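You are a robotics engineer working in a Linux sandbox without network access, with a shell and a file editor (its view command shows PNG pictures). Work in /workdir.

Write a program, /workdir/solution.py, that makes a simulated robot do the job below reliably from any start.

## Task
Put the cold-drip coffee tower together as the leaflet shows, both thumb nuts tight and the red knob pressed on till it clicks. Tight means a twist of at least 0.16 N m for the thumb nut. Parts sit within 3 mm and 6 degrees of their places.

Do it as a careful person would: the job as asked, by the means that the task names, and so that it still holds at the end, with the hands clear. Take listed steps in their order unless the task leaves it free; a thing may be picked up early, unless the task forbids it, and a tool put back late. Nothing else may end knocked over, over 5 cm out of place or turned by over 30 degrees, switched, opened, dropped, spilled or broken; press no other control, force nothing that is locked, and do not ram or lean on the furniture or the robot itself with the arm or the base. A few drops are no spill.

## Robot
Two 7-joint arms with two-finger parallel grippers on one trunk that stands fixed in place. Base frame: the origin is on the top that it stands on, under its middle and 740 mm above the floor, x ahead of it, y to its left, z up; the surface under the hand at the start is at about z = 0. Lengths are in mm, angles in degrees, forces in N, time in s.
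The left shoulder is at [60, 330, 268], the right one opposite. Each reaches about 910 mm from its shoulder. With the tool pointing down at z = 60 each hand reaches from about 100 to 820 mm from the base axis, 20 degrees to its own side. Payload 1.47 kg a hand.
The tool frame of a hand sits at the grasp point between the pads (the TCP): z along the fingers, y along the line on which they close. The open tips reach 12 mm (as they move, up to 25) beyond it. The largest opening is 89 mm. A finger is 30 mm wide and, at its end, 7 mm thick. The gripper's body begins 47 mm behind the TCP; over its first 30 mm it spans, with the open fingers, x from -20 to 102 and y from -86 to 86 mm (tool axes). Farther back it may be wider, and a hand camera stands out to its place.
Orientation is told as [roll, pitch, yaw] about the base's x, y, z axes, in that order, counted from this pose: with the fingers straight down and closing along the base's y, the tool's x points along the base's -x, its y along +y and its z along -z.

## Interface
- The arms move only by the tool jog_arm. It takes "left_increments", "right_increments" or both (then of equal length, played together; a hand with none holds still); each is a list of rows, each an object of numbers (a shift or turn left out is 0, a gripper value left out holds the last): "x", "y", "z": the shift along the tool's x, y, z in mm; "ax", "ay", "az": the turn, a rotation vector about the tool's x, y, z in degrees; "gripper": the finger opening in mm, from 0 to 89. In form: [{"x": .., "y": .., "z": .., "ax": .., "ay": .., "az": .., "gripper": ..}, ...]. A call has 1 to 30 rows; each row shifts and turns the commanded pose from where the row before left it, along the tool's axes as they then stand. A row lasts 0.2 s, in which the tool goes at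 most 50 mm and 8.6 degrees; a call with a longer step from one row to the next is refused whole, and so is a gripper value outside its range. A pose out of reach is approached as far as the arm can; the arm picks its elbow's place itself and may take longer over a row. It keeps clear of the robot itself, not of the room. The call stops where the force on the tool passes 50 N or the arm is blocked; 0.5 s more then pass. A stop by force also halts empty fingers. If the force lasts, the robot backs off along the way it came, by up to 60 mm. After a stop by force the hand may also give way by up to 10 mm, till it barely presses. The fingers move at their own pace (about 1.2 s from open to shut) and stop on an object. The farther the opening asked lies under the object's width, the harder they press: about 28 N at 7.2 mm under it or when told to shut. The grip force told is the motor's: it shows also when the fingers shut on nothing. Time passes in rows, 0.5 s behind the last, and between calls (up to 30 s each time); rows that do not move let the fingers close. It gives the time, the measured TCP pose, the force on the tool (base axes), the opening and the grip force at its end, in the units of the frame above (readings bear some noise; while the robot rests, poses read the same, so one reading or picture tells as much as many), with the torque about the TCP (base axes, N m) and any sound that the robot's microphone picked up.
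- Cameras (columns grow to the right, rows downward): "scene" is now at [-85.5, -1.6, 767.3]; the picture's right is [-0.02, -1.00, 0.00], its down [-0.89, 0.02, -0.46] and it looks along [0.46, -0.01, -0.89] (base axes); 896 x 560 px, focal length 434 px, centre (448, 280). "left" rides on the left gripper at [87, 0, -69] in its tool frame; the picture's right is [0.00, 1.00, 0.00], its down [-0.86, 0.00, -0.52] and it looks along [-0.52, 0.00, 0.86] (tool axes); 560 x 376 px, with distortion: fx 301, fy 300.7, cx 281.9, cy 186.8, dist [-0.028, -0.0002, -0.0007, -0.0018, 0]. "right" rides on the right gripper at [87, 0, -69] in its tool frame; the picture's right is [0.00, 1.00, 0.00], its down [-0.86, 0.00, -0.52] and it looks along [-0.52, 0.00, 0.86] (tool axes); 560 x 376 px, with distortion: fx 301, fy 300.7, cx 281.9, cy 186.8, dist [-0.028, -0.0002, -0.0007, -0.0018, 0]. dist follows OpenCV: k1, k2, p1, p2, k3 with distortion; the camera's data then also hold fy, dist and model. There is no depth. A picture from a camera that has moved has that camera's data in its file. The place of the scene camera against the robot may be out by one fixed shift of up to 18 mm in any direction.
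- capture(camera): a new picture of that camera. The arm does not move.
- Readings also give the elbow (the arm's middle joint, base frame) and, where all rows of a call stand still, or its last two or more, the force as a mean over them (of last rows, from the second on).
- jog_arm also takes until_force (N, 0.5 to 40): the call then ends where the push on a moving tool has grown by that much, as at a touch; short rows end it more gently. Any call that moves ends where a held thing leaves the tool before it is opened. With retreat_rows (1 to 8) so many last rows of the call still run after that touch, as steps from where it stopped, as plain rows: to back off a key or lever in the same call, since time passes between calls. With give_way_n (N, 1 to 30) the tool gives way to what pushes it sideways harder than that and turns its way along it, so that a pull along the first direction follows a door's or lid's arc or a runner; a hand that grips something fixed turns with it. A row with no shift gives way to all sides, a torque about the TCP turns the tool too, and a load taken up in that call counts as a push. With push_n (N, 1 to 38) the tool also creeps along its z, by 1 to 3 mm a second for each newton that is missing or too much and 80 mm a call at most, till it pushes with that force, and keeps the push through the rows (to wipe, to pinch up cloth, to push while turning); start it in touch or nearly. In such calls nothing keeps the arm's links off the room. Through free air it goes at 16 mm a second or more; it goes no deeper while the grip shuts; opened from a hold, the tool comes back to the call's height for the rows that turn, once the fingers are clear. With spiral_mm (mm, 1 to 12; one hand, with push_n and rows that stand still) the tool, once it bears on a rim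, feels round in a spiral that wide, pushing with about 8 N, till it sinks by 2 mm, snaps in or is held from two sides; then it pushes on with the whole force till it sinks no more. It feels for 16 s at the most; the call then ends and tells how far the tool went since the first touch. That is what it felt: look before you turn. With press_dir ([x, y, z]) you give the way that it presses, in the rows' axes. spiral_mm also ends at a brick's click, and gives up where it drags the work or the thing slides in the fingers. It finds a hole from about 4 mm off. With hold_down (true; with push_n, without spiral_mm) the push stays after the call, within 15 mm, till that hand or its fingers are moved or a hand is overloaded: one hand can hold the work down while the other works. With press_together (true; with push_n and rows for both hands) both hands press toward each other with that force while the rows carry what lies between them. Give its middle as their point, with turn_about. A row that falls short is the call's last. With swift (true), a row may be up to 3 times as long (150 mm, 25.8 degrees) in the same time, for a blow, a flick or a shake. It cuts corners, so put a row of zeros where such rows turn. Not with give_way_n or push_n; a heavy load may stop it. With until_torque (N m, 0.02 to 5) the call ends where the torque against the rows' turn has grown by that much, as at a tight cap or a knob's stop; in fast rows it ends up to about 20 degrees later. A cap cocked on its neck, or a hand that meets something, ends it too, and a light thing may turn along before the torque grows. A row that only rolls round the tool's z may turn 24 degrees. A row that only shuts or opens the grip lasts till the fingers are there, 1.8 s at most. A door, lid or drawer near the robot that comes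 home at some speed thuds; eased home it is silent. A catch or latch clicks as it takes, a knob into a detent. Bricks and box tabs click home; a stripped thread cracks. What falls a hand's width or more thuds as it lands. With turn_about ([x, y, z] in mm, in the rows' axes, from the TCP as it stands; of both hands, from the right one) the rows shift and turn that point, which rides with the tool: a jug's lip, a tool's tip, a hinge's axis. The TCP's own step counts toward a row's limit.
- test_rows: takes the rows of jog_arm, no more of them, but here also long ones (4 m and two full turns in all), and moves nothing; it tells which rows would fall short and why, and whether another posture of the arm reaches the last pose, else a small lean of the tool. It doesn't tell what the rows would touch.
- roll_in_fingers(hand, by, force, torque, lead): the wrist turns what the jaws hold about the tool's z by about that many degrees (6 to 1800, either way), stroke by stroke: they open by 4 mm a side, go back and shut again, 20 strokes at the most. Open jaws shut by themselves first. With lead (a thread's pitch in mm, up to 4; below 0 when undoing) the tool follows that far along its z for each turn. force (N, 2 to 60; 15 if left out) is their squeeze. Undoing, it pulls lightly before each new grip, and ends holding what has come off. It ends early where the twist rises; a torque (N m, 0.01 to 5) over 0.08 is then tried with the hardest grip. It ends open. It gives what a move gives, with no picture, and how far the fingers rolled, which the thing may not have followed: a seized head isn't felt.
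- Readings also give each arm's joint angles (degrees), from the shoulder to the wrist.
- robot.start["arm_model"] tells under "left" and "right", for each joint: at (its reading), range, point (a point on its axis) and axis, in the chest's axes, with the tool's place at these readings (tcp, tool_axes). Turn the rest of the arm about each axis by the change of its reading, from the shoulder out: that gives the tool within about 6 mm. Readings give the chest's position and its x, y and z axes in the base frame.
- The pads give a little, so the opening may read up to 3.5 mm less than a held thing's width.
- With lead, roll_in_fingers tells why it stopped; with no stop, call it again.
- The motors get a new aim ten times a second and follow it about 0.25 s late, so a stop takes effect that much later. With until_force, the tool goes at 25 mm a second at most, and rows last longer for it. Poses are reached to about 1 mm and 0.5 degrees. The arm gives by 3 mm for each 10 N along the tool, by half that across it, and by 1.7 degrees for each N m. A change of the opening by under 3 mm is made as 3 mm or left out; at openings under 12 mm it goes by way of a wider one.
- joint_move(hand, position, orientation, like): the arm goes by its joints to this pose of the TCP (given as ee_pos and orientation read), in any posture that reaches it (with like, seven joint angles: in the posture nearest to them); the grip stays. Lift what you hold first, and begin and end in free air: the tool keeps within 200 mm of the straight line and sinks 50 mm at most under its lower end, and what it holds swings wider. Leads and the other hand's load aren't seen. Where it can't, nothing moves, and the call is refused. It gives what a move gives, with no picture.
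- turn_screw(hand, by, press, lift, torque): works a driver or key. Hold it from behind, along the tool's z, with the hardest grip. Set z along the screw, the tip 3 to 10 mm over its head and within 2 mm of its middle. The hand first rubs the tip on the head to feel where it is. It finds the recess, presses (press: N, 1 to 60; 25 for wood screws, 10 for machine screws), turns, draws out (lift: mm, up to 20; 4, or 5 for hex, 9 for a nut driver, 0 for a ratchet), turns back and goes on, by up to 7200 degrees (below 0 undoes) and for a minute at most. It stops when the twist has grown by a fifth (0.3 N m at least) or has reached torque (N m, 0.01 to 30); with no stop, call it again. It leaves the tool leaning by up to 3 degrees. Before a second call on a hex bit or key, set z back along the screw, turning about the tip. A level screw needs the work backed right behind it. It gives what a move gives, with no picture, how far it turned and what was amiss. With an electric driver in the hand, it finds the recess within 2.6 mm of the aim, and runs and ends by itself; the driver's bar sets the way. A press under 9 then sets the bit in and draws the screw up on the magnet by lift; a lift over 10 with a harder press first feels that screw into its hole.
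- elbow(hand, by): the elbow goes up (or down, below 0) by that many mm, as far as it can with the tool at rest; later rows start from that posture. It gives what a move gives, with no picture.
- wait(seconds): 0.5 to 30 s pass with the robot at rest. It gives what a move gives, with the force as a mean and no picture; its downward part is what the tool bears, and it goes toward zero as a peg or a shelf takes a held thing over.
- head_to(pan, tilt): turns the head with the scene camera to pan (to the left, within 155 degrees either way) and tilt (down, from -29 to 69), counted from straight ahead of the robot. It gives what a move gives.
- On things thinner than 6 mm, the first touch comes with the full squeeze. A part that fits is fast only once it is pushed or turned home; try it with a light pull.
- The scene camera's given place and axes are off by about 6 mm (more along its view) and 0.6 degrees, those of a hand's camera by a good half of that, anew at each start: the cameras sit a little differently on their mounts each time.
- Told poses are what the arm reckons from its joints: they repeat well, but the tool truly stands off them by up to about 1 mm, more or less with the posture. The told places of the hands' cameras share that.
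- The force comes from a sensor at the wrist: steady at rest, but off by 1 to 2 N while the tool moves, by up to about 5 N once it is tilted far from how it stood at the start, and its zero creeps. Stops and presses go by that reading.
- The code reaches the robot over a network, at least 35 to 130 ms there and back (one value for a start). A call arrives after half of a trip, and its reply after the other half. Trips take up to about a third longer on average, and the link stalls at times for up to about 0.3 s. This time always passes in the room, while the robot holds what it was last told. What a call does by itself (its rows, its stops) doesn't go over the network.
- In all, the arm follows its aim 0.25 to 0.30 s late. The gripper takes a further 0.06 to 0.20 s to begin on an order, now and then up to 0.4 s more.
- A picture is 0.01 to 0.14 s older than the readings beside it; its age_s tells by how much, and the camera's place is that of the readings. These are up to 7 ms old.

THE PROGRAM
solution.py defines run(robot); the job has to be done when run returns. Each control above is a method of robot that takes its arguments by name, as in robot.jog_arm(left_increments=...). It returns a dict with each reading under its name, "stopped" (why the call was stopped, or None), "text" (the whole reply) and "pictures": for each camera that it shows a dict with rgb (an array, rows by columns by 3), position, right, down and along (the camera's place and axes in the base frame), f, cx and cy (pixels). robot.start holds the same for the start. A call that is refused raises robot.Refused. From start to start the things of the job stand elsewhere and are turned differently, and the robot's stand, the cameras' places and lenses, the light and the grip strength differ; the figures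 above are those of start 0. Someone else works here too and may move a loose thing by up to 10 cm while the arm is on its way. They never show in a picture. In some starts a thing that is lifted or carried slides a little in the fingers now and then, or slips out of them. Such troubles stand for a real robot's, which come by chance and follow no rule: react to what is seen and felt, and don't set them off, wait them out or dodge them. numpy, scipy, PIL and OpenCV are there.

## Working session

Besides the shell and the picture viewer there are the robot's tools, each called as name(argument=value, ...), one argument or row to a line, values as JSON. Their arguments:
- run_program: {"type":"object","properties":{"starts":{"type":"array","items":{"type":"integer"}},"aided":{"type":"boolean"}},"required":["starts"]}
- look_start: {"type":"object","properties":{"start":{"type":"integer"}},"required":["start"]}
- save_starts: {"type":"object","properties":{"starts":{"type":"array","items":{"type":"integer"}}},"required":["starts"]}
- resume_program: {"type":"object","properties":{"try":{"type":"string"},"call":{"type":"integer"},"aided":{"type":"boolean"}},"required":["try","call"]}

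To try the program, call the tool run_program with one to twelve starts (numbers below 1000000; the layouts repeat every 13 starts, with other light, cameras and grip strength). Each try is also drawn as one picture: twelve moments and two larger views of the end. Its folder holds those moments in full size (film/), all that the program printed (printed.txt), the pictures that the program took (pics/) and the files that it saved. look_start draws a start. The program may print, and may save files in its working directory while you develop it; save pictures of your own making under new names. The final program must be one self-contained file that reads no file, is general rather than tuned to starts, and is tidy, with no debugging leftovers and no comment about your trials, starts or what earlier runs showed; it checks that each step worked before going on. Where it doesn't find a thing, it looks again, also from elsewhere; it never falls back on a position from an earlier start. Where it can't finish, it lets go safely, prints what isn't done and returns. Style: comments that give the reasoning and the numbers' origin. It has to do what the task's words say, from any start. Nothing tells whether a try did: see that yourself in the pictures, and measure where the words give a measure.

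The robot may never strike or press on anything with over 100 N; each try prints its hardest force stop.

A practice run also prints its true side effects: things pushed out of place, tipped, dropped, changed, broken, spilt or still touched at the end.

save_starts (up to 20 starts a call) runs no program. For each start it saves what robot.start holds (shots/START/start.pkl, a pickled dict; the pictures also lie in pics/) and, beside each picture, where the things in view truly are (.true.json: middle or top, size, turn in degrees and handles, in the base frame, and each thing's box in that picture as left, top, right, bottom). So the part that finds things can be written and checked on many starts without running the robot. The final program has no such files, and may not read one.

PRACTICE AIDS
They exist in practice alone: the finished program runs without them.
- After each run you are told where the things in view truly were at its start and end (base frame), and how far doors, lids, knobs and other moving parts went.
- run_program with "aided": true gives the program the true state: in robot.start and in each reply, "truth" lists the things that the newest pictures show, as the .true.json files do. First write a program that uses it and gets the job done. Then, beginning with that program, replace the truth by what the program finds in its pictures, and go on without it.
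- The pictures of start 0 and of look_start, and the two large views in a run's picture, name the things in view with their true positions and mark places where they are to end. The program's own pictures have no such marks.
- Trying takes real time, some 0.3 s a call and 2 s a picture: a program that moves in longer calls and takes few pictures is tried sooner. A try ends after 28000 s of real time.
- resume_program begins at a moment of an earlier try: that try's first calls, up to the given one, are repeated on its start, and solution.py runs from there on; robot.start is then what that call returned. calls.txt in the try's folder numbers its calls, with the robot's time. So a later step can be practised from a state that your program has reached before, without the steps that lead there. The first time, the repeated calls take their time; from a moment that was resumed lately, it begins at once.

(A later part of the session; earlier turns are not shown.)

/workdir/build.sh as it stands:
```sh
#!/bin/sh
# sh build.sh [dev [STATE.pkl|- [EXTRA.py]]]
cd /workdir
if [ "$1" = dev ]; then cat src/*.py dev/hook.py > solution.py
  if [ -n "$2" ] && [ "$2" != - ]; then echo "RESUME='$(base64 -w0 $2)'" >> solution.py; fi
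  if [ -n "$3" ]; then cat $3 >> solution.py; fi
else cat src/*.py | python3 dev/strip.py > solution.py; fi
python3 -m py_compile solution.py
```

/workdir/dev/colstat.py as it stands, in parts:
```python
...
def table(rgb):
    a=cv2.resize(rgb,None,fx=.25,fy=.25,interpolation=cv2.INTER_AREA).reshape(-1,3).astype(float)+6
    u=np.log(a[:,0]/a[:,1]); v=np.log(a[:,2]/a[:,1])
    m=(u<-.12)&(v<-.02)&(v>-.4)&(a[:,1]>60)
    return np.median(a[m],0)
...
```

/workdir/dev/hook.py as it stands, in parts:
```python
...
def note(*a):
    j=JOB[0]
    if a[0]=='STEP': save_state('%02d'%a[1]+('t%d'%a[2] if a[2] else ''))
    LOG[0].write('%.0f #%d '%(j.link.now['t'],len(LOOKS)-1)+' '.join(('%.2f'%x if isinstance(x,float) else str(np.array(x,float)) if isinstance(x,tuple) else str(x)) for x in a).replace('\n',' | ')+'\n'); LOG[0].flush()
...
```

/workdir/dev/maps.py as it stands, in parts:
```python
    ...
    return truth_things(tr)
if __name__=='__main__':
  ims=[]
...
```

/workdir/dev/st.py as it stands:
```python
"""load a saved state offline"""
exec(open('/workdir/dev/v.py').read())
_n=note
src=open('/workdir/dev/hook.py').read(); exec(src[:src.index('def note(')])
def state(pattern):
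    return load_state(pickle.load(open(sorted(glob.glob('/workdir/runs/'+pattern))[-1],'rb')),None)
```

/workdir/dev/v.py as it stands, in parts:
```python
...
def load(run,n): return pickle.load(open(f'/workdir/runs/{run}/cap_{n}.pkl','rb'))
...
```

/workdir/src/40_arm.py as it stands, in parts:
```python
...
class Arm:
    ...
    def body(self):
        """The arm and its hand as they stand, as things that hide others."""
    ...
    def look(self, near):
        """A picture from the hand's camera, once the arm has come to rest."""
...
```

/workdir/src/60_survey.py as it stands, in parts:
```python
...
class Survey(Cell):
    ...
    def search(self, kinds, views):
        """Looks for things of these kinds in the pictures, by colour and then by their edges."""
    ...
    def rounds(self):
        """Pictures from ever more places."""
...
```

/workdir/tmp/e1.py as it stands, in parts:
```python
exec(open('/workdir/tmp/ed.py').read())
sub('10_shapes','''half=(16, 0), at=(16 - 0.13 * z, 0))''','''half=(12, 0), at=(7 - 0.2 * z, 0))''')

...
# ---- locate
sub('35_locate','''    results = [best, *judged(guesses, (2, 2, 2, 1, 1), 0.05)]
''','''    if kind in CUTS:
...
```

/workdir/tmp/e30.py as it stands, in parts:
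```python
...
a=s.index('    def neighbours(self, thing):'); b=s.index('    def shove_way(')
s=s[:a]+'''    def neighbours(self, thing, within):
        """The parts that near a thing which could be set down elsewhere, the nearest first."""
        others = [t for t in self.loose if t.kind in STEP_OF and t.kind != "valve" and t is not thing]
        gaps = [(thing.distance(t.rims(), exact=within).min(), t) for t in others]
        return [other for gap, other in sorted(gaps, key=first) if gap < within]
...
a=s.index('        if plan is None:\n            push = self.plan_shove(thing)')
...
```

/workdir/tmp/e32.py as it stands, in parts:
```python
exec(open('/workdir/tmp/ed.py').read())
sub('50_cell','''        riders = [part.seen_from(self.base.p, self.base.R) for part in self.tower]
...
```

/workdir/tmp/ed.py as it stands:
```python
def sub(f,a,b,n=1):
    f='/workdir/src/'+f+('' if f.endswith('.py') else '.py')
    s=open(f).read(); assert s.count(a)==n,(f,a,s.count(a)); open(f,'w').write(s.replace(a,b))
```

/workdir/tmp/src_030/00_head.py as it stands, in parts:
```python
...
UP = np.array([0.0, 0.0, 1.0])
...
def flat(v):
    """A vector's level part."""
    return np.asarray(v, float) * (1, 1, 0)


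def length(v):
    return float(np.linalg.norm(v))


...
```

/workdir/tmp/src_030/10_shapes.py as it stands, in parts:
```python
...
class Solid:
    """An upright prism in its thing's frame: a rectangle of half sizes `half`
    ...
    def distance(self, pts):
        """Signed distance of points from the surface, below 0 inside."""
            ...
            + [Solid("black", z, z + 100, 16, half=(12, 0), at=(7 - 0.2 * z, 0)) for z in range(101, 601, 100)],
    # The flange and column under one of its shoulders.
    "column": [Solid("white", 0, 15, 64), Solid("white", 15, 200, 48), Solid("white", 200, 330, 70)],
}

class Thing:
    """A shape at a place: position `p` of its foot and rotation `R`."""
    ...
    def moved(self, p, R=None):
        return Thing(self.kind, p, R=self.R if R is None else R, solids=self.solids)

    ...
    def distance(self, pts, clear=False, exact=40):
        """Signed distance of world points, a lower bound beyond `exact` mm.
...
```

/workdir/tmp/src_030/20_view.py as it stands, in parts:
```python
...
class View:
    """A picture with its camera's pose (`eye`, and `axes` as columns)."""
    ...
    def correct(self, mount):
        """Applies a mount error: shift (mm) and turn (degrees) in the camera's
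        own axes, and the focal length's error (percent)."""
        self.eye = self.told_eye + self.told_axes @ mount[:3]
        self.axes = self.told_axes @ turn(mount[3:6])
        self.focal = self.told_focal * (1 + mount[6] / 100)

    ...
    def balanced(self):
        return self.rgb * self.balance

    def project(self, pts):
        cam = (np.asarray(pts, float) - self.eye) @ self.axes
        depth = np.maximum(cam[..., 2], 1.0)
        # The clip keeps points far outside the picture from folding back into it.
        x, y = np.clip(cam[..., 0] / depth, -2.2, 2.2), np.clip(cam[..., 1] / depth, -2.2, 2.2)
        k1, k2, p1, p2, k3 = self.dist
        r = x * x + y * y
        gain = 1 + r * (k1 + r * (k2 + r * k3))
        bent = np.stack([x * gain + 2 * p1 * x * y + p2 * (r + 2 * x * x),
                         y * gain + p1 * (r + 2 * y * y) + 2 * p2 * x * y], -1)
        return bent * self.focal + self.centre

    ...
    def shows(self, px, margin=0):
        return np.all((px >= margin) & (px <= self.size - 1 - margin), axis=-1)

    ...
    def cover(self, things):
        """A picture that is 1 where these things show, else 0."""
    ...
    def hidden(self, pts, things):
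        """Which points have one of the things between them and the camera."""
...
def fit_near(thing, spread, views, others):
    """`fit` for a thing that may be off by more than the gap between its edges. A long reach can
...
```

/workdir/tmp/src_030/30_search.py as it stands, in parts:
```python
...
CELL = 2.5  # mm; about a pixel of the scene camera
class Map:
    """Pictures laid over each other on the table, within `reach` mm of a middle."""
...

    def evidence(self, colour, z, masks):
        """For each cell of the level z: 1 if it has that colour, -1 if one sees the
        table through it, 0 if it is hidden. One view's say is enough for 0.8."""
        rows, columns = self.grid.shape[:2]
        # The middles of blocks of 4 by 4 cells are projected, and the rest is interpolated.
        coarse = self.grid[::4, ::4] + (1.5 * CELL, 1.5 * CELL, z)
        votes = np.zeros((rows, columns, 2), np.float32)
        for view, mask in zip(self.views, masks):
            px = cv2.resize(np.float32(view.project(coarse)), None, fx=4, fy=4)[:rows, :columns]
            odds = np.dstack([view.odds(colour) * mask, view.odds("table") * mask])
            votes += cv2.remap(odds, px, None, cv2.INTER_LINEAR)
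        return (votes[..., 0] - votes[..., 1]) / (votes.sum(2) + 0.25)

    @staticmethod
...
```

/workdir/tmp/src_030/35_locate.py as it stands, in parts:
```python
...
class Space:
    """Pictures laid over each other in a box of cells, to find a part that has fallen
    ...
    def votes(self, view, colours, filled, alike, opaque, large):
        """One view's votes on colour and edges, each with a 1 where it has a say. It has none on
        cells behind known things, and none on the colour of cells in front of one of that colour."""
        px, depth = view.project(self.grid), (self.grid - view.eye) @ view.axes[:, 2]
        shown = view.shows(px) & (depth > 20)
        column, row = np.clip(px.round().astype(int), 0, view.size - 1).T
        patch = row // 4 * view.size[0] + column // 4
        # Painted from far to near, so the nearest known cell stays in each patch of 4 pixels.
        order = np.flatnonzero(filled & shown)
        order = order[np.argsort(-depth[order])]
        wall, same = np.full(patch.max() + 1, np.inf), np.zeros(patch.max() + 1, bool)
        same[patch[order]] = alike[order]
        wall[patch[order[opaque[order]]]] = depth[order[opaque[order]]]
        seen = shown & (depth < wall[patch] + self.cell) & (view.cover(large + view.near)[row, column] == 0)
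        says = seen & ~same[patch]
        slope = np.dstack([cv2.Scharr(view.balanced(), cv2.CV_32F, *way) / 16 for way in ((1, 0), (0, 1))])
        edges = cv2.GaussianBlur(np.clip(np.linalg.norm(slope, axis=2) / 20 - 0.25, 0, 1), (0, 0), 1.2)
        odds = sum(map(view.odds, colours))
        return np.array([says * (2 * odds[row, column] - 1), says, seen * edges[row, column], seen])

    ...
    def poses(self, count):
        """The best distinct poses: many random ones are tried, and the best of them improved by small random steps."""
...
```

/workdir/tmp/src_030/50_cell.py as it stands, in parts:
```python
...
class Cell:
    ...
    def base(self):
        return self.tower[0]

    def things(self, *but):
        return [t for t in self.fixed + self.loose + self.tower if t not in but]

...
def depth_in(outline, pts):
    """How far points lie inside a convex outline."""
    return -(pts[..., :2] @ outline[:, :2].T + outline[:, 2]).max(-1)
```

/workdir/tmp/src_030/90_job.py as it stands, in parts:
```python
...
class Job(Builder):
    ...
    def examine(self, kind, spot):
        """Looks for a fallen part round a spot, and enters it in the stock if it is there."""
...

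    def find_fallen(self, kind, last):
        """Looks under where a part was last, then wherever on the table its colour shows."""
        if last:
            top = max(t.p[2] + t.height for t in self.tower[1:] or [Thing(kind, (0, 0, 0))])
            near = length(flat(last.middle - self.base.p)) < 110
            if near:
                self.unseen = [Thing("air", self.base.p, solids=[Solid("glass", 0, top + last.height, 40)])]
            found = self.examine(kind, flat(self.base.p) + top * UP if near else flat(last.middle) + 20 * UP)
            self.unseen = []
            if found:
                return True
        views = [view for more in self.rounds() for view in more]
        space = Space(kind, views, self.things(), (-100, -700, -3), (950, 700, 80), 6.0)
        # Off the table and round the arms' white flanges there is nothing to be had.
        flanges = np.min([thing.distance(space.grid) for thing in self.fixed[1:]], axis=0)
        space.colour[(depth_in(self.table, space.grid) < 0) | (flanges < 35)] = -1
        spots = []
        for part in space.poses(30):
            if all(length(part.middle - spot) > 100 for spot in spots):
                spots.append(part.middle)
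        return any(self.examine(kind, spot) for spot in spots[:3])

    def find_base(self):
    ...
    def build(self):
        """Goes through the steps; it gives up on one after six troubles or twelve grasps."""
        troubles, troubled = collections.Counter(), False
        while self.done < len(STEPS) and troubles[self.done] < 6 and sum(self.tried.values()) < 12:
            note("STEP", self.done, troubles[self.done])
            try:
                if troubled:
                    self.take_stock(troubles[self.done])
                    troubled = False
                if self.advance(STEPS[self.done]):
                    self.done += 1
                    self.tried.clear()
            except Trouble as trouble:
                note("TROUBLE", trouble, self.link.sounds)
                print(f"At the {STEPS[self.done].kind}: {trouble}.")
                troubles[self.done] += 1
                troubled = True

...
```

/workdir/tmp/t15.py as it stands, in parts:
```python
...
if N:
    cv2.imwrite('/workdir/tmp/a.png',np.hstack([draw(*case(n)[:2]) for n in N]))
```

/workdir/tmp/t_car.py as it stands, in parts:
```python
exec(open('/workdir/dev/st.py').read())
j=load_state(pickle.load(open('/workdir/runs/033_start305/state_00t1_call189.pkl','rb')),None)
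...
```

```bash
cd /workdir && cat dev/v.py; python3 - <<'E'
import pickle
for i in range(66,94):
    d=pickle.load(open('/workdir/runs/032_start305/look_%03d.pkl'%i,'rb')); c=d['camera']
    print(i,c,round(d['state']['t']),d['state'].get(c+'_ee_pos'),end=' | ')
d=pickle.load(open('/workdir/runs/032_start305/look_075.pkl','rb')); print(d['truth'][0])
E
```

```text
import glob,pickle,time,sys
for _f in sorted(glob.glob('/workdir/src/*.py')): exec(compile(open(_f).read(),_f,'exec'))
np.set_printoptions(precision=2,suppress=True,linewidth=170)
NAMES={'tower base':'base','glass carafe':'carafe','drip funnel':'funnel','walnut shelf':'walnut','grounds cylinder':'cylinder','stemmed filter':'filter','spreader dish':'dish','beech shelf':'beech','water tank':'tank','drip valve':'valve','tank lid':'lid','thumb nut':'nut','valve knob':'knob','draining holder':'holder','leaflet':'leaflet'}
def truth_things(tr): return [Thing(NAMES[t['name']],[t['centre'][0],t['centre'][1],t['foot_top_z'][0]],t['yaw']) for t in tr if t['name'] in NAMES]
def load(run,n): return pickle.load(open(f'/workdir/runs/{run}/cap_{n}.pkl','rb'))
def rpy2R(o): return Rotation.from_euler('xyz',o,degrees=True).as_matrix()@DOWN
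def hview(d,h):
    s=d['state']; return View(d['pictures'][h],[fingers(s[h+'_ee_pos'],rpy2R(s[h+'_orientation']),s[h+'_grip_width'])])
def overlay(view,things,S=3,box=None,reach=2):
    im=cv2.resize(view.rgb[:,:,::-1],None,fx=S,fy=S,interpolation=cv2.INTER_CUBIC)
    for t in things:
        pts,n,o,_=model_edges(t,view,[x for x in things if x is not t])
        for p in view.project(t.world(pts)): 
            x,y=((p+.5)*S-.5).round().astype(int); im[y:y+1+(S>3),x:x+1+(S>3)]=(255,0,255)
    if box is not None: im=im[box[1]*S:box[3]*S,box[0]*S:box[2]*S]
    return im

def shape_rows(builders,theta):
    """d(edge offset)/d(theta) for the last fit; builders: kind -> f(theta dict) -> solids"""
    out=[]
    for view,thing,pts,owner,away,own,colours in LAST:
        J=np.zeros((len(pts),len(theta)))
        f=builders.get(thing.kind)
        for j,name in enumerate(theta):
            if name.startswith('bias_'): J[:,j]=colours==name[5:]; continue
            if f is None: continue
            A=f(theta,thing); B=f({**theta,name:theta[name]+1},thing); D=np.zeros_like(pts)
            for i,(a,b) in enumerate(zip(A,B)):
                m=owner==i
                if not m.any(): continue
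                p=pts[m]; n=away[m]; sh=np.clip((p[:,2]-a.z0)/(a.z1-a.z0),0,1)
                d=n*((b.r0-a.r0)*(1-sh)+(b.r1-a.r1)*sh+np.abs(n[:,:2])@(b.half-a.half))[:,None]
                for (x,r),(x2,r2) in zip(a.holes,b.holes):
                    hm=np.abs(np.linalg.norm(p[:,:2]+n[:,:2]*r-a.at-(x,0),axis=1))<.05
                    d[hm]=-n[hm]*(r2-r)+(x2-x,0,0)
                d[:,2]+=(b.z0-a.z0)*(1-sh)+(b.z1-a.z1)*sh; d[:,:2]+=b.at-a.at
                D[m]=d
            J[:,j]=np.einsum('ij,ij->i',own,D)
        out.append(J)
    return np.vstack(out)
def schur(J,cut=1.5):
    rows,e,w,_,spread,total=fit.last
    w=w*np.clip(1-(e/cut)**2,0,1)**2; A=rows*spread/1.5; J=J/1.5; e=e/1.5
    pr=np.divide(total,spread,out=np.zeros_like(total),where=spread>0)
    H=np.linalg.inv(A.T@(A*w[:,None])+np.eye(len(spread))); C=J.T@(A*w[:,None])
    return J.T@(J*w[:,None])-C@H@C.T, J.T@(w*e)-C@H@(A.T@(w*e)-pr)

import re,os
def note(*a): pass
class L: pass
def look(run,i):
    o=L(); d=pickle.load(open(f'/workdir/runs/{run}/look_{i:03d}.pkl','rb')); o.d=d; h=o.side=d['camera']; s=d['state']
    pic=dict(d['pic'],rgb=np.ascontiguousarray(cv2.imread(f'/workdir/runs/{run}/look_{i:03d}.png')[:,:,::-1]))
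    o.tower=[Thing(k,p,R=R) for k,p,R in d['tower']]; o.loose=[Thing(k,p,R=R) for k,p,R in d['loose']]; o.held=None
    if h=='scene': o.view=View(pic); return o
    p,R=o.pose=np.array(s[h+'_ee_pos']),rpy2R(s[h+'_orientation']); r,dn,al=d['cam'][1]@R.T
    o.view=View(dict(pic,position=p+R@d['cam'][0],right=r,down=dn,along=al),[fingers(p,R,s[h+'_grip_width'])]); o.view.correct(d['mount']); o.mount=d['mount']
    if d['held']: k,hp,hR=d['held']; o.held=Thing(k,hp,R=hR).carried_by(p,R)
    return o
def events(run):
    out=[]; kind=None
    for l in open(f'/workdir/runs/{run}/log.txt'):
        m=re.match(r'\d+ #(\d+) (\w+) (\w*)',l)
        if not m: continue
        if m[2]=='plan': kind=m[3]
        out.append((int(m[1]),m[2],kind,l))
    return out
66 left 647 [240.9, 368.8, 243.2] | 67 scene 650 None | 68 scene 650 None | 69 left 671 [207.8, 506.5, 539.4] | 70 right 672 [207.7, -505.8, 539.7] | 71 left 678 [190.0, 50.0, 330.6] | 72 left 682 [520.1, 220.1, 419.8] | 73 right 691 [189.9, -49.9, 330.1] | 74 right 695 [519.4, -219.2, 420.1] | 75 scene 714 None | 76 left 715 [208.2, 506.0, 540.1] | 77 right 716 [208.3, -506.0, 540.1] | 78 left 722 [189.8, 50.0, 330.1] | 79 left 726 [520.1, 220.2, 419.9] | 80 right 735 [189.9, -49.7, 329.5] | 81 right 738 [519.8, -220.1, 420.3] | 82 left 747 [329.6, 220.0, 430.0] | 83 left 754 [330.2, 400.2, 429.7] | 84 left 759 [620.2, 150.0, 380.0] | 85 left 764 [120.0, 130.3, 379.5] | 86 right 774 [330.0, -220.2, 430.2] | 87 right 782 [329.7, -399.7, 429.7] | 88 right 787 [620.1, -150.0, 379.8] | 89 right 792 [119.7, -130.4, 380.3] | 90 left 811 [762.2, 439.5, 161.0] | 91 left 827 [738.1, 265.3, 215.6] | 92 left 839 [721.9, 481.7, 216.5] | 93 left 870 [750.3, 542.7, 165.0] | {'name': 'tower base', 'centre': [324.0, -57.0, 109.0], 'size':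 [170.0, 110.0, 217.0], 'yaw': -90.0, 'tilt': 0, 'foot_top_z': [0.0, 217.0]}
```

```bash
cd /workdir && python3 - <<'E'
exec(open('/workdir/tmp/ed.py').read())
sub('20_view','''    def project(self, pts):
''','''    def edges(self):
        """A picture that is 1 along sharp edges, and 0 in grain and soft shadows."""
        slope = np.dstack([cv2.Scharr(self.balanced(), cv2.CV_32F, *way) / 16 for way in ((1, 0), (0, 1))])
        return cv2.GaussianBlur(np.clip(np.linalg.norm(slope, axis=2) / 20 - 0.25, 0, 1), (0, 0), 1.2)

    def project(self, pts):
''')
sub('35_locate','''        slope = np.dstack([cv2.Scharr(view.balanced(), cv2.CV_32F, *way) / 16 for way in ((1, 0), (0, 1))])
        edges = cv2.GaussianBlur(np.clip(np.linalg.norm(slope, axis=2) / 20 - 0.25, 0, 1), (0, 0), 1.2)
        odds = sum(map(view.odds, colours))
''','''        odds, edges = sum(map(view.odds, colours)), view.edges()
''')
E
cat > tmp/clut.py <<'E'
exec(open('/workdir/dev/st.py').read())
def views_of(j,run,ids):
    out=[]
    for i in ids:
        o=look(run,i); j.link.now.update(o.d['state'])
        if o.side=='scene': o.view.near=j.arms[0].body()+j.arms[1].body(); o.view.correct(o.d['scene'])
        else: o.view.near+=j.arms[o.side=='left'].body()
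        out.append(o.view)
    return out
def clutter(views,known,table):
    chart=Map(views); rows,columns=chart.grid.shape[:2]
    coarse=chart.grid[::4,::4]+(1.5*CELL,1.5*CELL,8)
    per=[]
    for view in views:
        mask=1-cv2.dilate(view.cover(known+view.near),np.ones((9,9)))
        px=cv2.resize(np.float32(view.project(coarse)),None,fx=4,fy=4)[:rows,:columns]
        v=cv2.remap(np.dstack([view.edges()*mask,mask]),px,None,cv2.INTER_LINEAR)
        per.append(cv2.GaussianBlur(v,(0,0),10/CELL))
    per=np.array(per)
    # geometric-like mean: all views that see the place must agree
    w=per[...,1]; e=np.sqrt(per[...,0]/np.maximum(w,.3))
    s=((e*w).sum(0)/(w.sum(0)+1))**2
    s[depth_in(table,chart.grid)<30]=0
    spots=[]; t=s.copy()
    for _ in range(4):
        k=np.unravel_index(t.argmax(),t.shape); spots.append((float(t[k]),chart.grid[k])); t[np.linalg.norm(chart.grid-chart.grid[k],axis=2)<80]=0
    return spots,s
if __name__=='__main__':
    j=state('032_start305/state_04t3*'); j.loose=[t for t in j.loose if t.kind!='filter']
    V=views_of(j,'032_start305',range(75,90)); t0=time.time()
    spots,s=clutter(V,j.things(),j.table); print(time.time()-t0,[(round(a,3),b[:2]) for a,b in spots])
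    spots,s2=clutter(V[:7],j.things(),j.table); print([(round(a,3),b[:2]) for a,b in spots])
    cv2.imwrite('/workdir/tmp/a.png',np.uint8(np.clip(np.hstack([s[::-1,::-1],s2[::-1,::-1]])*2500,0,255)))
E
python3 tmp/clut.py
```

```text
0.9792840480804443 [(0.479, array([322.5, 302.5])), (0.436, array([-30., 335.])), (0.423, array([ -27.5, -332.5])), (0.213, array([ 395., -105.]))]
[(0.421, array([317.5, 302.5])), (0.325, array([-32.5, 332.5])), (0.321, array([ -27.5, -330. ])), (0.152, array([ 397.5, -102.5]))]
```

View /workdir/tmp/a.png

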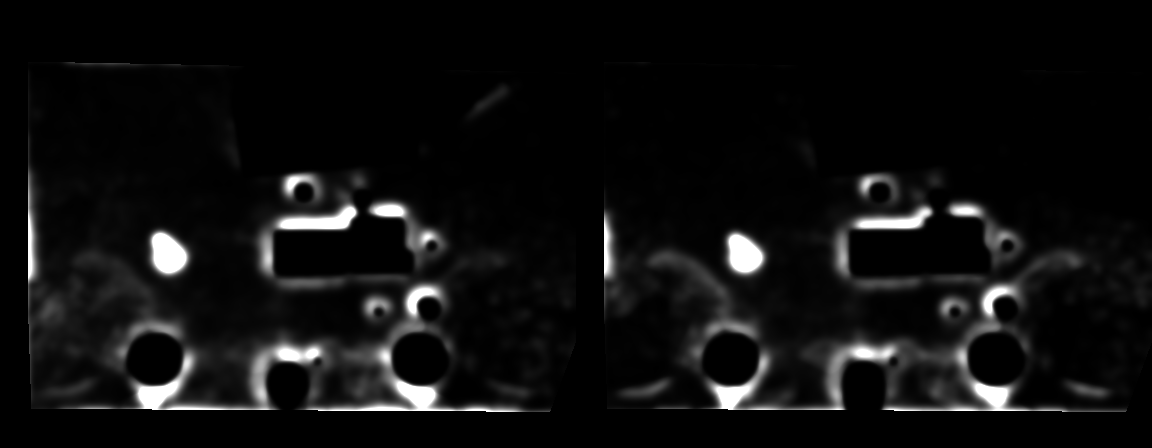

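```bash
cd /workdir && cat > tmp/plug.py <<'E'
exec(open('/workdir/tmp/clut.py').read().split("if __name__")[0])
j=state('032_start305/state_04t3*')
plug=Solid("white",8,62,6,half=(28,22),at=(-78,0))
ims=[]
for run,i in (('033_start305',0),('033_start305',2),('032_start305',63),('032_start305',64),('032_start305',65),('032_start305',66)):
    v=look(run,i).view; im=v.rgb[:,:,::-1].copy()
    m=v.cover([Thing('x',a.shoulder,solids=[plug]) for a in j.arms]).astype(np.uint8)
    cv2.drawContours(im,cv2.findContours(m,cv2.RETR_LIST,cv2.CHAIN_APPROX_NONE)[0],-1,(255,0,255),1); ims.append(im)
cv2.imwrite('/workdir/tmp/a.png',np.vstack([np.hstack(ims[:3]),np.hstack(ims[3:])]))
E
python3 tmp/plug.py
```

```text
(no output)
```

View /workdir/tmp/a.png

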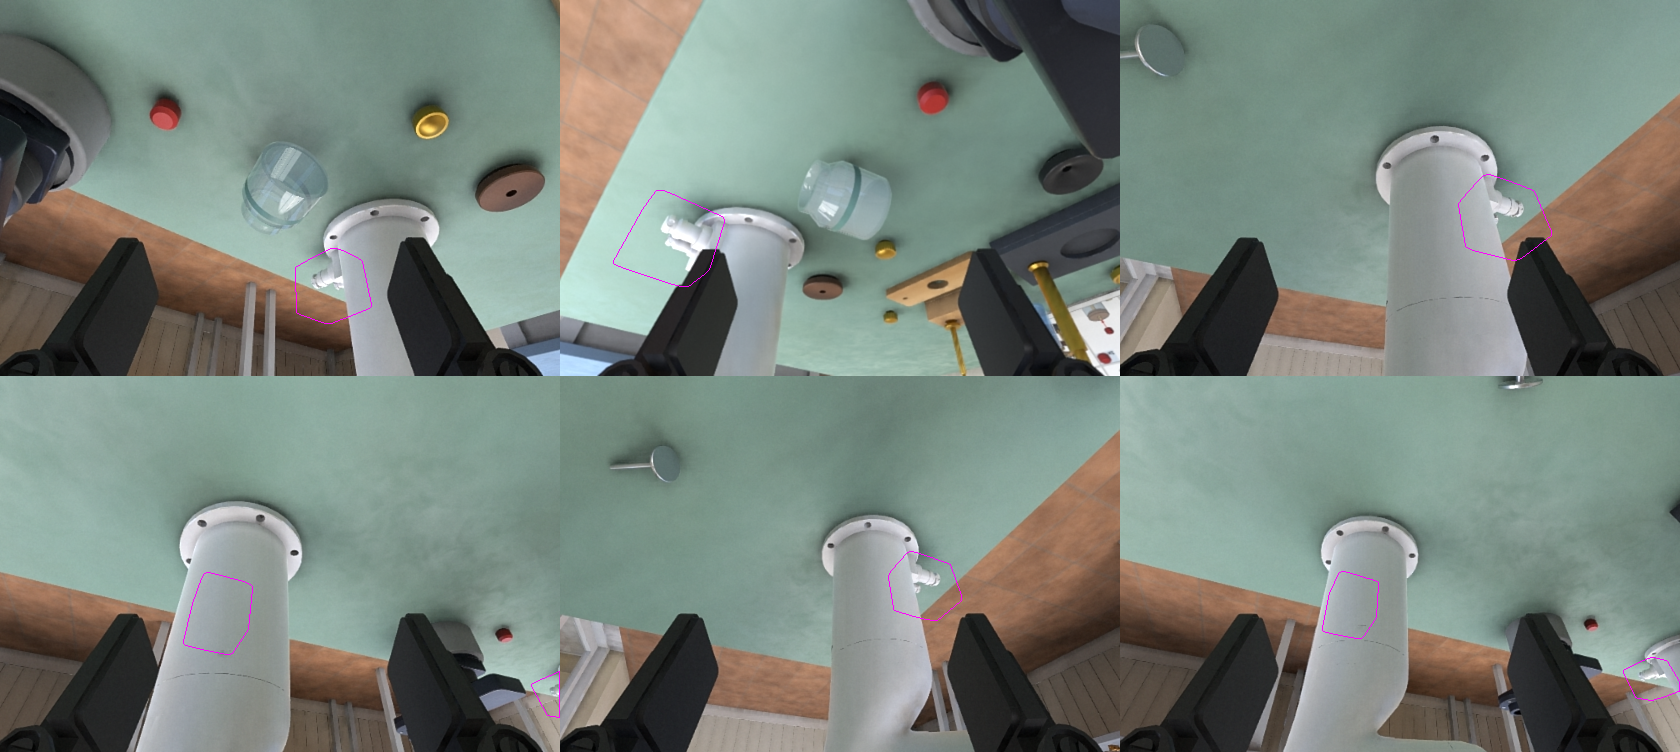

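```bash
cd /workdir && python3 - <<'E'
exec(open('/workdir/tmp/ed.py').read())
sub('10_shapes','''    # The flange and column under one of its shoulders.
    "column": [Solid("white", 0, 15, 64), Solid("white", 15, 200, 48), Solid("white", 200, 330, 70)],
''','''    # The flange and column under one of its shoulders, and the plugs at its back.
    "column": [Solid("white", 0, 15, 64), Solid("white", 15, 200, 48), Solid("white", 200, 330, 70),
               Solid("white", 10, 50, 6, half=(24, 18), at=(-74, 0))],
''')
sub('30_search','''    def evidence(self, colour, z, masks):
        """For each cell of the level z: 1 if it has that colour, -1 if one sees the
        table through it, 0 if it is hidden. One view's say is enough for 0.8."""
        rows, columns = self.grid.shape[:2]
        # The middles of blocks of 4 by 4 cells are projected, and the rest is interpolated.
        coarse = self.grid[::4, ::4] + (1.5 * CELL, 1.5 * CELL, z)
        votes = np.zeros((rows, columns, 2), np.float32)
        for view, mask in zip(self.views, masks):
            px = cv2.resize(np.float32(view.project(coarse)), None, fx=4, fy=4)[:rows, :columns]
            odds = np.dstack([view.odds(colour) * mask, view.odds("table") * mask])
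            votes += cv2.remap(odds, px, None, cv2.INTER_LINEAR)
        return (votes[..., 0] - votes[..., 1]) / (votes.sum(2) + 0.25)
''','''    def laid(self, view, z, *images):
        """Images that go with a view, as they fall on the cells of the level z."""
        rows, columns = self.grid.shape[:2]
        # The middles of blocks of 4 by 4 cells are projected, and the rest is interpolated.
        coarse = view.project(self.grid[::4, ::4] + (1.5 * CELL, 1.5 * CELL, z))
        px = cv2.resize(np.float32(coarse), None, fx=4, fy=4)[:rows, :columns]
        return cv2.remap(np.dstack(images), px, None, cv2.INTER_LINEAR)

    def evidence(self, colour, z, masks):
        """For each cell of the level z: 1 if it has that colour, -1 if one sees the
        table through it, 0 if it is hidden. One view's say is enough for 0.8."""
        votes = sum(self.laid(view, z, view.odds(colour) * mask, view.odds("table") * mask)
                    for view, mask in zip(self.views, masks))
        return (votes[..., 0] - votes[..., 1]) / (votes.sum(2) + 0.25)

    def clutter(self, known):
        """For each cell, how thick the edges lie within 10 mm that no known thing explains.
        Square roots are averaged, so that little comes of what only a few views show."""
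        roots, says = 0, 1
        for view in self.views:
            mask = 1 - cv2.dilate(view.cover(known + view.near), np.ones((9, 9)))
            edges, seen = cv2.split(cv2.GaussianBlur(self.laid(view, 8, view.edges() * mask, mask), (0, 0), 10 / CELL))
            roots, says = roots + seen * np.sqrt(edges / np.maximum(seen, 0.3)), says + seen
        return (roots / says) ** 2
''')
E
cat > tmp/clut2.py <<'E'
exec(open('/workdir/tmp/clut.py').read().split("if __name__")[0])
def peaks(j,V,known):
    chart=Map(V); t=chart.clutter(known)*(depth_in(j.table,chart.grid)>30); out=[]
    for _ in range(3):
        k=np.unravel_index(t.argmax(),t.shape); out.append((float(t[k]),chart.grid[k])); t[np.linalg.norm(chart.grid-chart.grid[k],axis=2)<80]=0
    return out
res=collections.defaultdict(list)
for run in sorted(glob.glob('/workdir/runs/030_*'))[int(sys.argv[1])::2]:
    run=run.split('/')[-1]; j=state(run+'/state_00_*')
    n=int(re.search(r'#(\d+) STEP 0 0',open(f'/workdir/runs/{run}/log.txt').read())[1])
    V=views_of(j,run,range(n-6,n+1))
    p=peaks(j,V,j.things()); print(run,'none',[(round(a,2),b[:2].round()) for a,b in p[:2]],end=' ')
    for t in j.loose:
        if t.kind in('filter','carafe','tank','knob','nut','cylinder'):
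            p=peaks(j,V,j.things(t)); r=[(k,a) for k,(a,b) in enumerate(p) if length(flat(b-t.p))<45]
            print(t.kind[:3],'%d:%.2f'%r[0] if r else 'MISS',end=' ')
    print(flush=True)
E
(python3 tmp/clut2.py 0 & python3 tmp/clut2.py 1 > tmp/c1.txt; wait; cat tmp/c1.txt) | sed 's/array//g'
```

```text
030_start284 none [(0.2, ([442., -25.])), (0.17, ([442., 180.]))] tan 0:0.31 cyl 0:0.62 car 0:0.39 fil 0:0.41 kno 0:0.43 nut 0:0.57 nut 0:0.58 
030_start286 none [(0.22, ([452.,  18.])), (0.18, ([75., -5.]))] tan 0:0.33 cyl 0:0.60 car 0:0.35 fil 0:0.45 kno 0:0.46 nut 0:0.59 nut 0:0.43 
030_start288 none [(0.23, ([ 430., -242.])), (0.18, ([372., -72.]))] tan 0:0.23 cyl 0:0.54 car 0:0.45 fil 0:0.49 kno 0:0.46 nut 0:0.57 nut 0:0.42 
030_start290 none [(0.19, ([ 390., -148.])), (0.15, ([325.,  58.]))] cyl 0:0.36 car 0:0.35 fil 0:0.47 kno 1:0.17 nut 0:0.46 nut 0:0.46 tan MISS 
030_start292 none [(0.18, ([ 398., -115.])), (0.16, ([398.,  -8.]))] tan 0:0.23 cyl 0:0.58 car 0:0.45 fil 0:0.47 kno 0:0.45 nut 0:0.58 nut 0:0.45 
030_start294 none [(0.21, ([ 440., -178.])), (0.15, ([390., -45.]))] tan 1:0.19 cyl 0:0.56 car 0:0.41 fil 0:0.44 kno 0:0.50 nut 0:0.55 nut 0:0.53 
030_start285 none [(0.16, ([ 490., -205.])), (0.13, ([75., -8.]))] tan 0:0.30 cyl 0:0.53 car 0:0.44 fil 0:0.53 kno 0:0.52 nut 0:0.50 nut 0:0.54 
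030_start287 none [(0.19, ([ 435., -225.])), (0.15, ([405., -55.]))] tan 0:0.20 cyl 0:0.51 car 0:0.40 fil 0:0.52 kno 0:0.47 nut 0:0.57 nut 0:0.59 
030_start289 none [(0.17, ([78., -5.])), (0.17, ([418., 110.]))] tan 1:0.22 cyl 0:0.57 car 0:0.40 fil 0:0.50 kno 0:0.39 nut 0:0.25 nut 0:0.57 
030_start291 none [(0.2, ([445.,  -2.])), (0.19, ([295., 420.]))] tan 0:0.24 cyl 0:0.41 car 0:0.34 fil 0:0.43 kno 0:0.41 nut 0:0.57 nut 0:0.50 
030_start293 none [(0.19, ([ 422., -142.])), (0.17, ([398.,  80.]))] tan 0:0.26 cyl 0:0.53 car 0:0.42 fil 0:0.40 kno 0:0.52 nut 0:0.53 nut 0:0.59 
030_start295 none [(0.2, ([ 478., -195.])), (0.14, ([370.,  -5.]))] tan 0:0.25 cyl 0:0.57 car 0:0.43 fil 0:0.54 kno 0:0.48 nut 0:0.56 nut 0:0.52 
```

```bash
cd /workdir && python3 - <<'E'
exec(open('/workdir/tmp/ed.py').read())
sub('90_job','''    def find_fallen(self, kind, last):
        """Looks under where a part was last, then wherever on the table its colour shows."""
''','''    def likely_spots(self, kind):
        """Where on the table a fallen part may be: first where something unknown shows, then where its colour does."""
        views = [view for more in self.rounds() for view in more]
        chart = Map(views)
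        clutter = chart.clutter(self.things()) * (depth_in(self.table, chart.grid) > 30)
        # The shadows of known things give up to 0.23, a part 0.3 to 0.6, even one that mirrors the table.
        strays = chart.grid[clutter > 0.26][np.argsort(-clutter[clutter > 0.26])] + 20 * UP
        space = Space(kind, views, self.things(), (-100, -700, -3), (950, 700, 80), 6.0)
        # Off the table and round the arms' white flanges there is nothing to be had.
        flanges = np.min([thing.distance(space.grid) for thing in self.fixed[1:]], axis=0)
        space.colour[(depth_in(self.table, space.grid) < 0) | (flanges < 35)] = -1
        spots = []
        for spot in [*strays, *(part.middle for part in space.poses(30))]:
            if all(length(spot - other) > 100 for other in spots):
                spots.append(spot)
        note("spots", clutter.max(), np.array(spots[:4]).round())
        return spots[:4]

    def find_fallen(self, kind, last):
        """Looks under where a part was last, then all over the table."""
''')
sub('90_job','''        views = [view for more in self.rounds() for view in more]
        space = Space(kind, views, self.things(), (-100, -700, -3), (950, 700, 80), 6.0)
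        # Off the table and round the arms' white flanges there is nothing to be had.
        flanges = np.min([thing.distance(space.grid) for thing in self.fixed[1:]], axis=0)
        space.colour[(depth_in(self.table, space.grid) < 0) | (flanges < 35)] = -1
        spots = []
        for part in space.poses(30):
            if all(length(part.middle - spot) > 100 for spot in spots):
                spots.append(part.middle)
        return any(self.examine(kind, spot) for spot in spots[:3])
''','''        return any(self.examine(kind, spot) for spot in self.likely_spots(kind))
''')
sub('90_job','''after six troubles or twelve grasps."""''','''after eight troubles or sixteen grasps."""''')
sub('90_job','troubles[self.done] < 6 and sum(self.tried.values()) < 12','troubles[self.done] < 8 and sum(self.tried.values()) < 16')
E
grep -n "def find_fallen" -A14 src/90_job.py; sh build.sh dev runs/032_start305/state_04t2_call269.pkl
```

```text
69:    def find_fallen(self, kind, last):
70-        """Looks under where a part was last, then all over the table."""
71-        if last:
72-            top = max(t.p[2] + t.height for t in self.tower[1:] or [Thing(kind, (0, 0, 0))])
73-            near = length(flat(last.middle - self.base.p)) < 110
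74-            if near:
75-                self.unseen = [Thing("air", self.base.p, solids=[Solid("glass", 0, top + last.height, 40)])]
76-            found = self.examine(kind, flat(self.base.p) + top * UP if near else flat(last.middle) + 20 * UP)
77-            self.unseen = []
78-            if found:
79-                return True
80-        return any(self.examine(kind, spot) for spot in self.likely_spots(kind))
81-
82-    def find_base(self):
83-        """Makes sure of the tower's place; it may have been pushed."""
```

resume_program(
  try="032_start305",
  call=269,
  aided=true,
)

```text
start 305: the program ran to its end; ended at 1843 s after 716 calls; force stops 0; side effects: none; picture: runs/034_start305/film.png
truly, at the start (base frame, mm): tower base middle [324.0, -57.0, 109.0], turned -90.0 degrees; glass carafe middle [148.0, 113.0, 31.0], turned 1.0 degrees; drip funnel middle [179.0, -4.0, 9.0], turned 138.0 degrees; walnut shelf middle [463.0, 201.0, 5.0], turned -104.0 degrees; grounds cylinder middle [427.0, 65.0, 29.0], turned -97.0 degrees; stemmed filter middle [295.0, 274.0, 36.0], turned -32.0 degrees; spreader dish middle [478.0, -41.0, 8.0], turned 97.0 degrees; beech shelf middle [302.0, -237.0, 5.0], turned -88.0 degrees; water tank middle [461.0, -186.0, 39.0], turned 159.0 degrees; drip valve middle [380.0, -271.0, 60.0], turned -89.0 degrees; tank lid middle [190.0, -352.0, 8.0], turned -164.0 degrees; thumb nut middle [347.0, -361.0, 9.0], turned -74.0 degrees; thumb nut middle [180.0, -227.0, 9.0], turned 125.0 degrees; valve knob middle [57.0, -76.0, 8.0], turned -73.0 degrees; draining holder middle [380.0, -231.0, 16.0], turned -89.0 degrees; leaflet middle [645.0, -101.0, 133.0], turned -83.0 degrees
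truly, at the end (base frame, mm): tower base middle [325.0, -56.0, 109.0], turned -90.0 degrees; glass carafe middle [325.0, -57.0, 47.0], turned 12.0 degrees; drip funnel middle [325.0, -56.0, 80.0], turned 134.0 degrees; walnut shelf middle [325.0, -56.0, 123.0], turned -90.0 degrees; grounds cylinder middle [325.0, -56.0, 127.0], turned -117.0 degrees; stemmed filter middle [325.0, -56.0, 138.0], turned -31.0 degrees; spreader dish middle [325.0, -56.0, 158.0], turned 97.0 degrees; beech shelf middle [325.0, -57.0, 201.0], turned 90.0 degrees; water tank middle [325.0, -56.0, 225.0], turned -171.0 degrees; drip valve middle [325.0, -56.0, 232.0], turned -50.0 degrees; tank lid middle [325.0, -56.0, 265.0], turned -94.0 degrees; thumb nut middle [325.0, 2.0, 215.0], turned -39.0 degrees; thumb nut middle [324.0, -114.0, 215.0], turned 97.0 degrees; valve knob middle [325.0, -56.0, 284.0], turned -110.0 degrees
At the filter: the filter slipped out of the fingers.
At the knob: the fingers didn't close on the knob.
done 13
```

```bash
cd /workdir; grep -v "refined\|  pose" runs/034_start305/log.txt | cut -c1-170 | head -32; sh build.sh dev tmp/state_carafe_call134.pkl
```

```text
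556 #-1 STEP 4 0
607 #4 located filter [186.12 214.9   20.  ] 5 0.53 [106.48 326.06  47.4 ] 1.23
655 #8 located filter [106.48 326.06  47.4 ] 4 0.37563452 [ 92.57 327.55  27.82] 95.32
755 #23 spots 0.4786429 [[322. 302.  20.] |  [804. 336.  44.] |  [825. 452.  39.]]
778 #27 located filter [322.5 302.5  20. ] 4 0.7713939 [333.82 306.19  11.13] 100.38
778 #27 plan filter left [-40.     0.     6.    31.74  26.  ] 8.88 False
802 #30 held 1.00 [-20.58  -0.37  35.12] 60.91 6.10
806 #30 TROUBLE the filter slipped out of the fingers []
806 #30 STEP 4 1
851 #34 located filter [373.86 330.66  20.  ] 4 0.7097942 [377.2  337.94   9.82] 102.45
851 #34 plan filter left [-40.     0.     6.    31.98  26.  ] 9.16 False
877 #37 held 1.00 [-21.94   0.19  31.35] 62.95 6.10
880 #37 rest [340. 120.   0.] [62.95  0.    6.   10.   26.  ] 9.04 62.95
890 #38 in hand [0.98 0.74 0.76 0.81] [ 0.05  0.13 -0.01] [-0.07  0.    0.  ]
897 #38 down True -0.86 [322.6 117.2  33. ] [-0.4  0.6  0.4]
898 #38 put down [340.25 119.97  -0.83] 0.23
901 #38 STEP 4 1
955 #44 located filter [340.26 120.11  20.  ] 5 0.85294497 [341.76 120.64  37.48] 0.29
955 #44 plan filter left [  0.   0.   6. 320.  26.] 9.62 True
977 #46 hover 0.88 [341.69 121.32  -0.04] 0.00
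987 #47 held 0.90 [-0.98 -0.1  81.94] 0.07 6.10
990 #47 place [  0.   0.   6. 300.  18.] 7.72
997 #48 in hand [1.01 0.91 0.75 0.86] [-0.17 -0.06 -0.02] [-0.01 -0.    0.  ]
997 #48 tower 0.69 [323.95 -56.15   0.  ] 90.21
1004 #49 in hand [0.99 0.88 0.87 0.86] [ 0.13  0.04 -0.01] [-0.04  0.02 -0.  ]
1004 #49 tower 0.73 [324.16 -56.12   0.02] 90.19
1004 #49 onto 0.74 [-0.39  1.    0.01]
1008 #49   line 1 [0.16 0.26 0.27] 0.00
1018 #49 down True -0.27 [323.8 -56.1 183.7] [-0.3  0.2  0.6]
1025 #50 tower 0.65 [324.04 -55.94   0.04] 90.24
1025 #50 check 0.84 [  0.98   0.68 101.87] 0.81
1025 #50 STEP 5 0
```

resume_program(
  try="031_start305",
  call=134,
  aided=true,
)

```text
start 305: the program ran to its end; ended at 2080 s after 859 calls; force stops 0; side effects: none; picture: runs/035_start305/film.png
truly, at the start (base frame, mm): tower base middle [324.0, -57.0, 109.0], turned -90.0 degrees; glass carafe middle [148.0, 113.0, 31.0], turned 1.0 degrees; drip funnel middle [179.0, -4.0, 9.0], turned 138.0 degrees; walnut shelf middle [463.0, 201.0, 5.0], turned -104.0 degrees; grounds cylinder middle [427.0, 65.0, 29.0], turned -97.0 degrees; stemmed filter middle [295.0, 274.0, 36.0], turned -32.0 degrees; spreader dish middle [478.0, -41.0, 8.0], turned 97.0 degrees; beech shelf middle [302.0, -237.0, 5.0], turned -88.0 degrees; water tank middle [461.0, -186.0, 39.0], turned 159.0 degrees; drip valve middle [380.0, -271.0, 60.0], turned -89.0 degrees; tank lid middle [190.0, -352.0, 8.0], turned -164.0 degrees; thumb nut middle [347.0, -361.0, 9.0], turned -74.0 degrees; thumb nut middle [180.0, -227.0, 9.0], turned 125.0 degrees; valve knob middle [57.0, -76.0, 8.0], turned -73.0 degrees; draining holder middle [380.0, -231.0, 16.0], turned -89.0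 degrees; leaflet middle [645.0, -101.0, 133.0], turned -83.0 degrees
truly, at the end (base frame, mm): tower base middle [324.0, -56.0, 109.0], turned -90.0 degrees; glass carafe middle [325.0, -57.0, 47.0], turned 20.0 degrees; drip funnel middle [325.0, -56.0, 80.0], turned 81.0 degrees; walnut shelf middle [325.0, -56.0, 123.0], turned -90.0 degrees; grounds cylinder middle [325.0, -56.0, 127.0], turned -117.0 degrees; stemmed filter middle [325.0, -56.0, 138.0], turned -77.0 degrees; spreader dish middle [325.0, -56.0, 158.0], turned -4.0 degrees; beech shelf middle [325.0, -55.0, 201.0], turned -91.0 degrees; water tank middle [324.0, -54.0, 225.0], turned -171.0 degrees; drip valve middle [324.0, -55.0, 232.0], turned -51.0 degrees; tank lid middle [323.0, -55.0, 265.0], turned 8.0 degrees; thumb nut middle [325.0, 2.0, 215.0], turned -30.0 degrees; thumb nut middle [324.0, -114.0, 215.0], turned 98.0 degrees; valve knob middle [324.0, -55.0, 284.0], turned 27.0 degrees
At the carafe: the hand didn't get all the way to the carafe.
At the walnut: the walnut slipped out of the fingers.
done 13
```

```bash
cd /workdir; grep -v "refined\|  pose" runs/035_start305/log.txt | cut -c1-150 | head -24; cat > tmp/b296.py <<'E'
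exec(open('/workdir/dev/st.py').read())
import json
j=state('032_start296/state_00_*'); base=j.base
for f in sorted(glob.glob('/workdir/runs/031_start296/pics/*_scene.png'))[2:]:
    d=json.load(open(f[:-4]+'.json')); d['rgb']=np.ascontiguousarray(cv2.imread(f)[:,:,::-1]); v=View(d); v.correct(j.scene_mount)
    b=base.moved(base.p); s=fit_near(b,(8,8,.3,.1,.1,4),[v],[]); print(f[-14:-10],round(s,2),b.p[:2],round(b.yaw,1),end=' | ')
E
python3 tmp/b296.py
```

```text
273 #-1 STEP 0 0
357 #3 located carafe [  65. -178.   20.] 4 0.54839265 [  64.19 -178.8    29.07] 90.80
357 #3 plan carafe right [52.    0.   58.   15.07 78.  ] 7.83 False
406 #5 TROUBLE the hand didn't get all the way to the carafe []
406 #5 STEP 0 1
437 #6 base 0.73
468 #13 leaflet 0.74 [ 645. -100.    0.] -84.00
577 #17 located carafe [  64.19 -178.8    20.  ] 4 0.5299129 [  64.13 -178.74   29.02] 90.59
577 #17 plan carafe right [  30.      0.     58.   -164.91   78.  ] -4.58 False
625 #20 held 0.39 [-11.56   0.18   6.5 ] 120.44 57.10
632 #20 rest [310. 150.   0.] [30.  0. 58. 50. 78.] 9.37 120.44
642 #21 in hand [0.49 0.4  0.44 0.39] [ 0.25 -0.37  0.12] [-0.08  0.07  0.  ]
652 #21 down True -1.78 [295.3 133.   38.7] [ 0.6  0.5 -1.5]
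653 #21 put down [290.88 128.01  27.55] 90.47
656 #21 STEP 0 1
748 #27 located carafe [311.   151.59  20.  ] 5 0.5403759 [312.44 151.3   29.24] 89.88
748 #27 plan carafe right [-30.     0.    58.    49.43  78.  ] 9.26 False
798 #30 held 0.54 [-19.12  -0.06  22.95] 59.81 57.50
805 #30 rest [310. 150.   0.] [59.81  0.   58.   50.   78.  ] 9.30 59.81
817 #31 in hand [0.69 0.57 0.3  0.54] [0.02 0.09 0.01] [ 0.05 -0.06  0.  ]
827 #31 down True -0.18 [304.  142.2  27.9] [ 1.6  0.8 -2. ]
828 #31 put down [310.57 150.12  -0.13] 0.14
831 #31 STEP 0 1
882 #37 located carafe [310.55 150.05  20.  ] 5 0.6348102 [311.33 151.17  32.29] 0.01
/009 0.83 [320.33  92.81] 94.7 | /069 0.82 [320.38  92.83] 94.7 | /070 0.82 [320.35  92.78] 94.7 | /138 0.83 [320.39  92.87] 94.7 | /180 0.08 [321.99  74.05] 94.3 | /217 0.79 [320.48  92.76] 94.7 | /247 0.78 [320.53  92.77] 94.7 | /282 0.63 [320.62  92.79] 94.6 | /313 0.63 [320.6   92.71] 94.5 | /337 0.65 [320.6   92.71] 94.5 | /369 0.65 [320.65  92.81] 94.6 | /398 0.67 [320.55  92.7 ] 94.6 | /422 0.65 [320.56  92.71] 94.6 | /452 0.58 [320.64  93.09] 94.5 | /543 0.48 [313.72  86.98] 89.1 | /634 0.47 [313.66  87.29] 89.2 | /665 0.45 [313.66  87.28] 89.2 | /704 0.24 [313.16  87.92] 89.7 | /741 0.14 [323.85  84.29] 96.8 | 
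```

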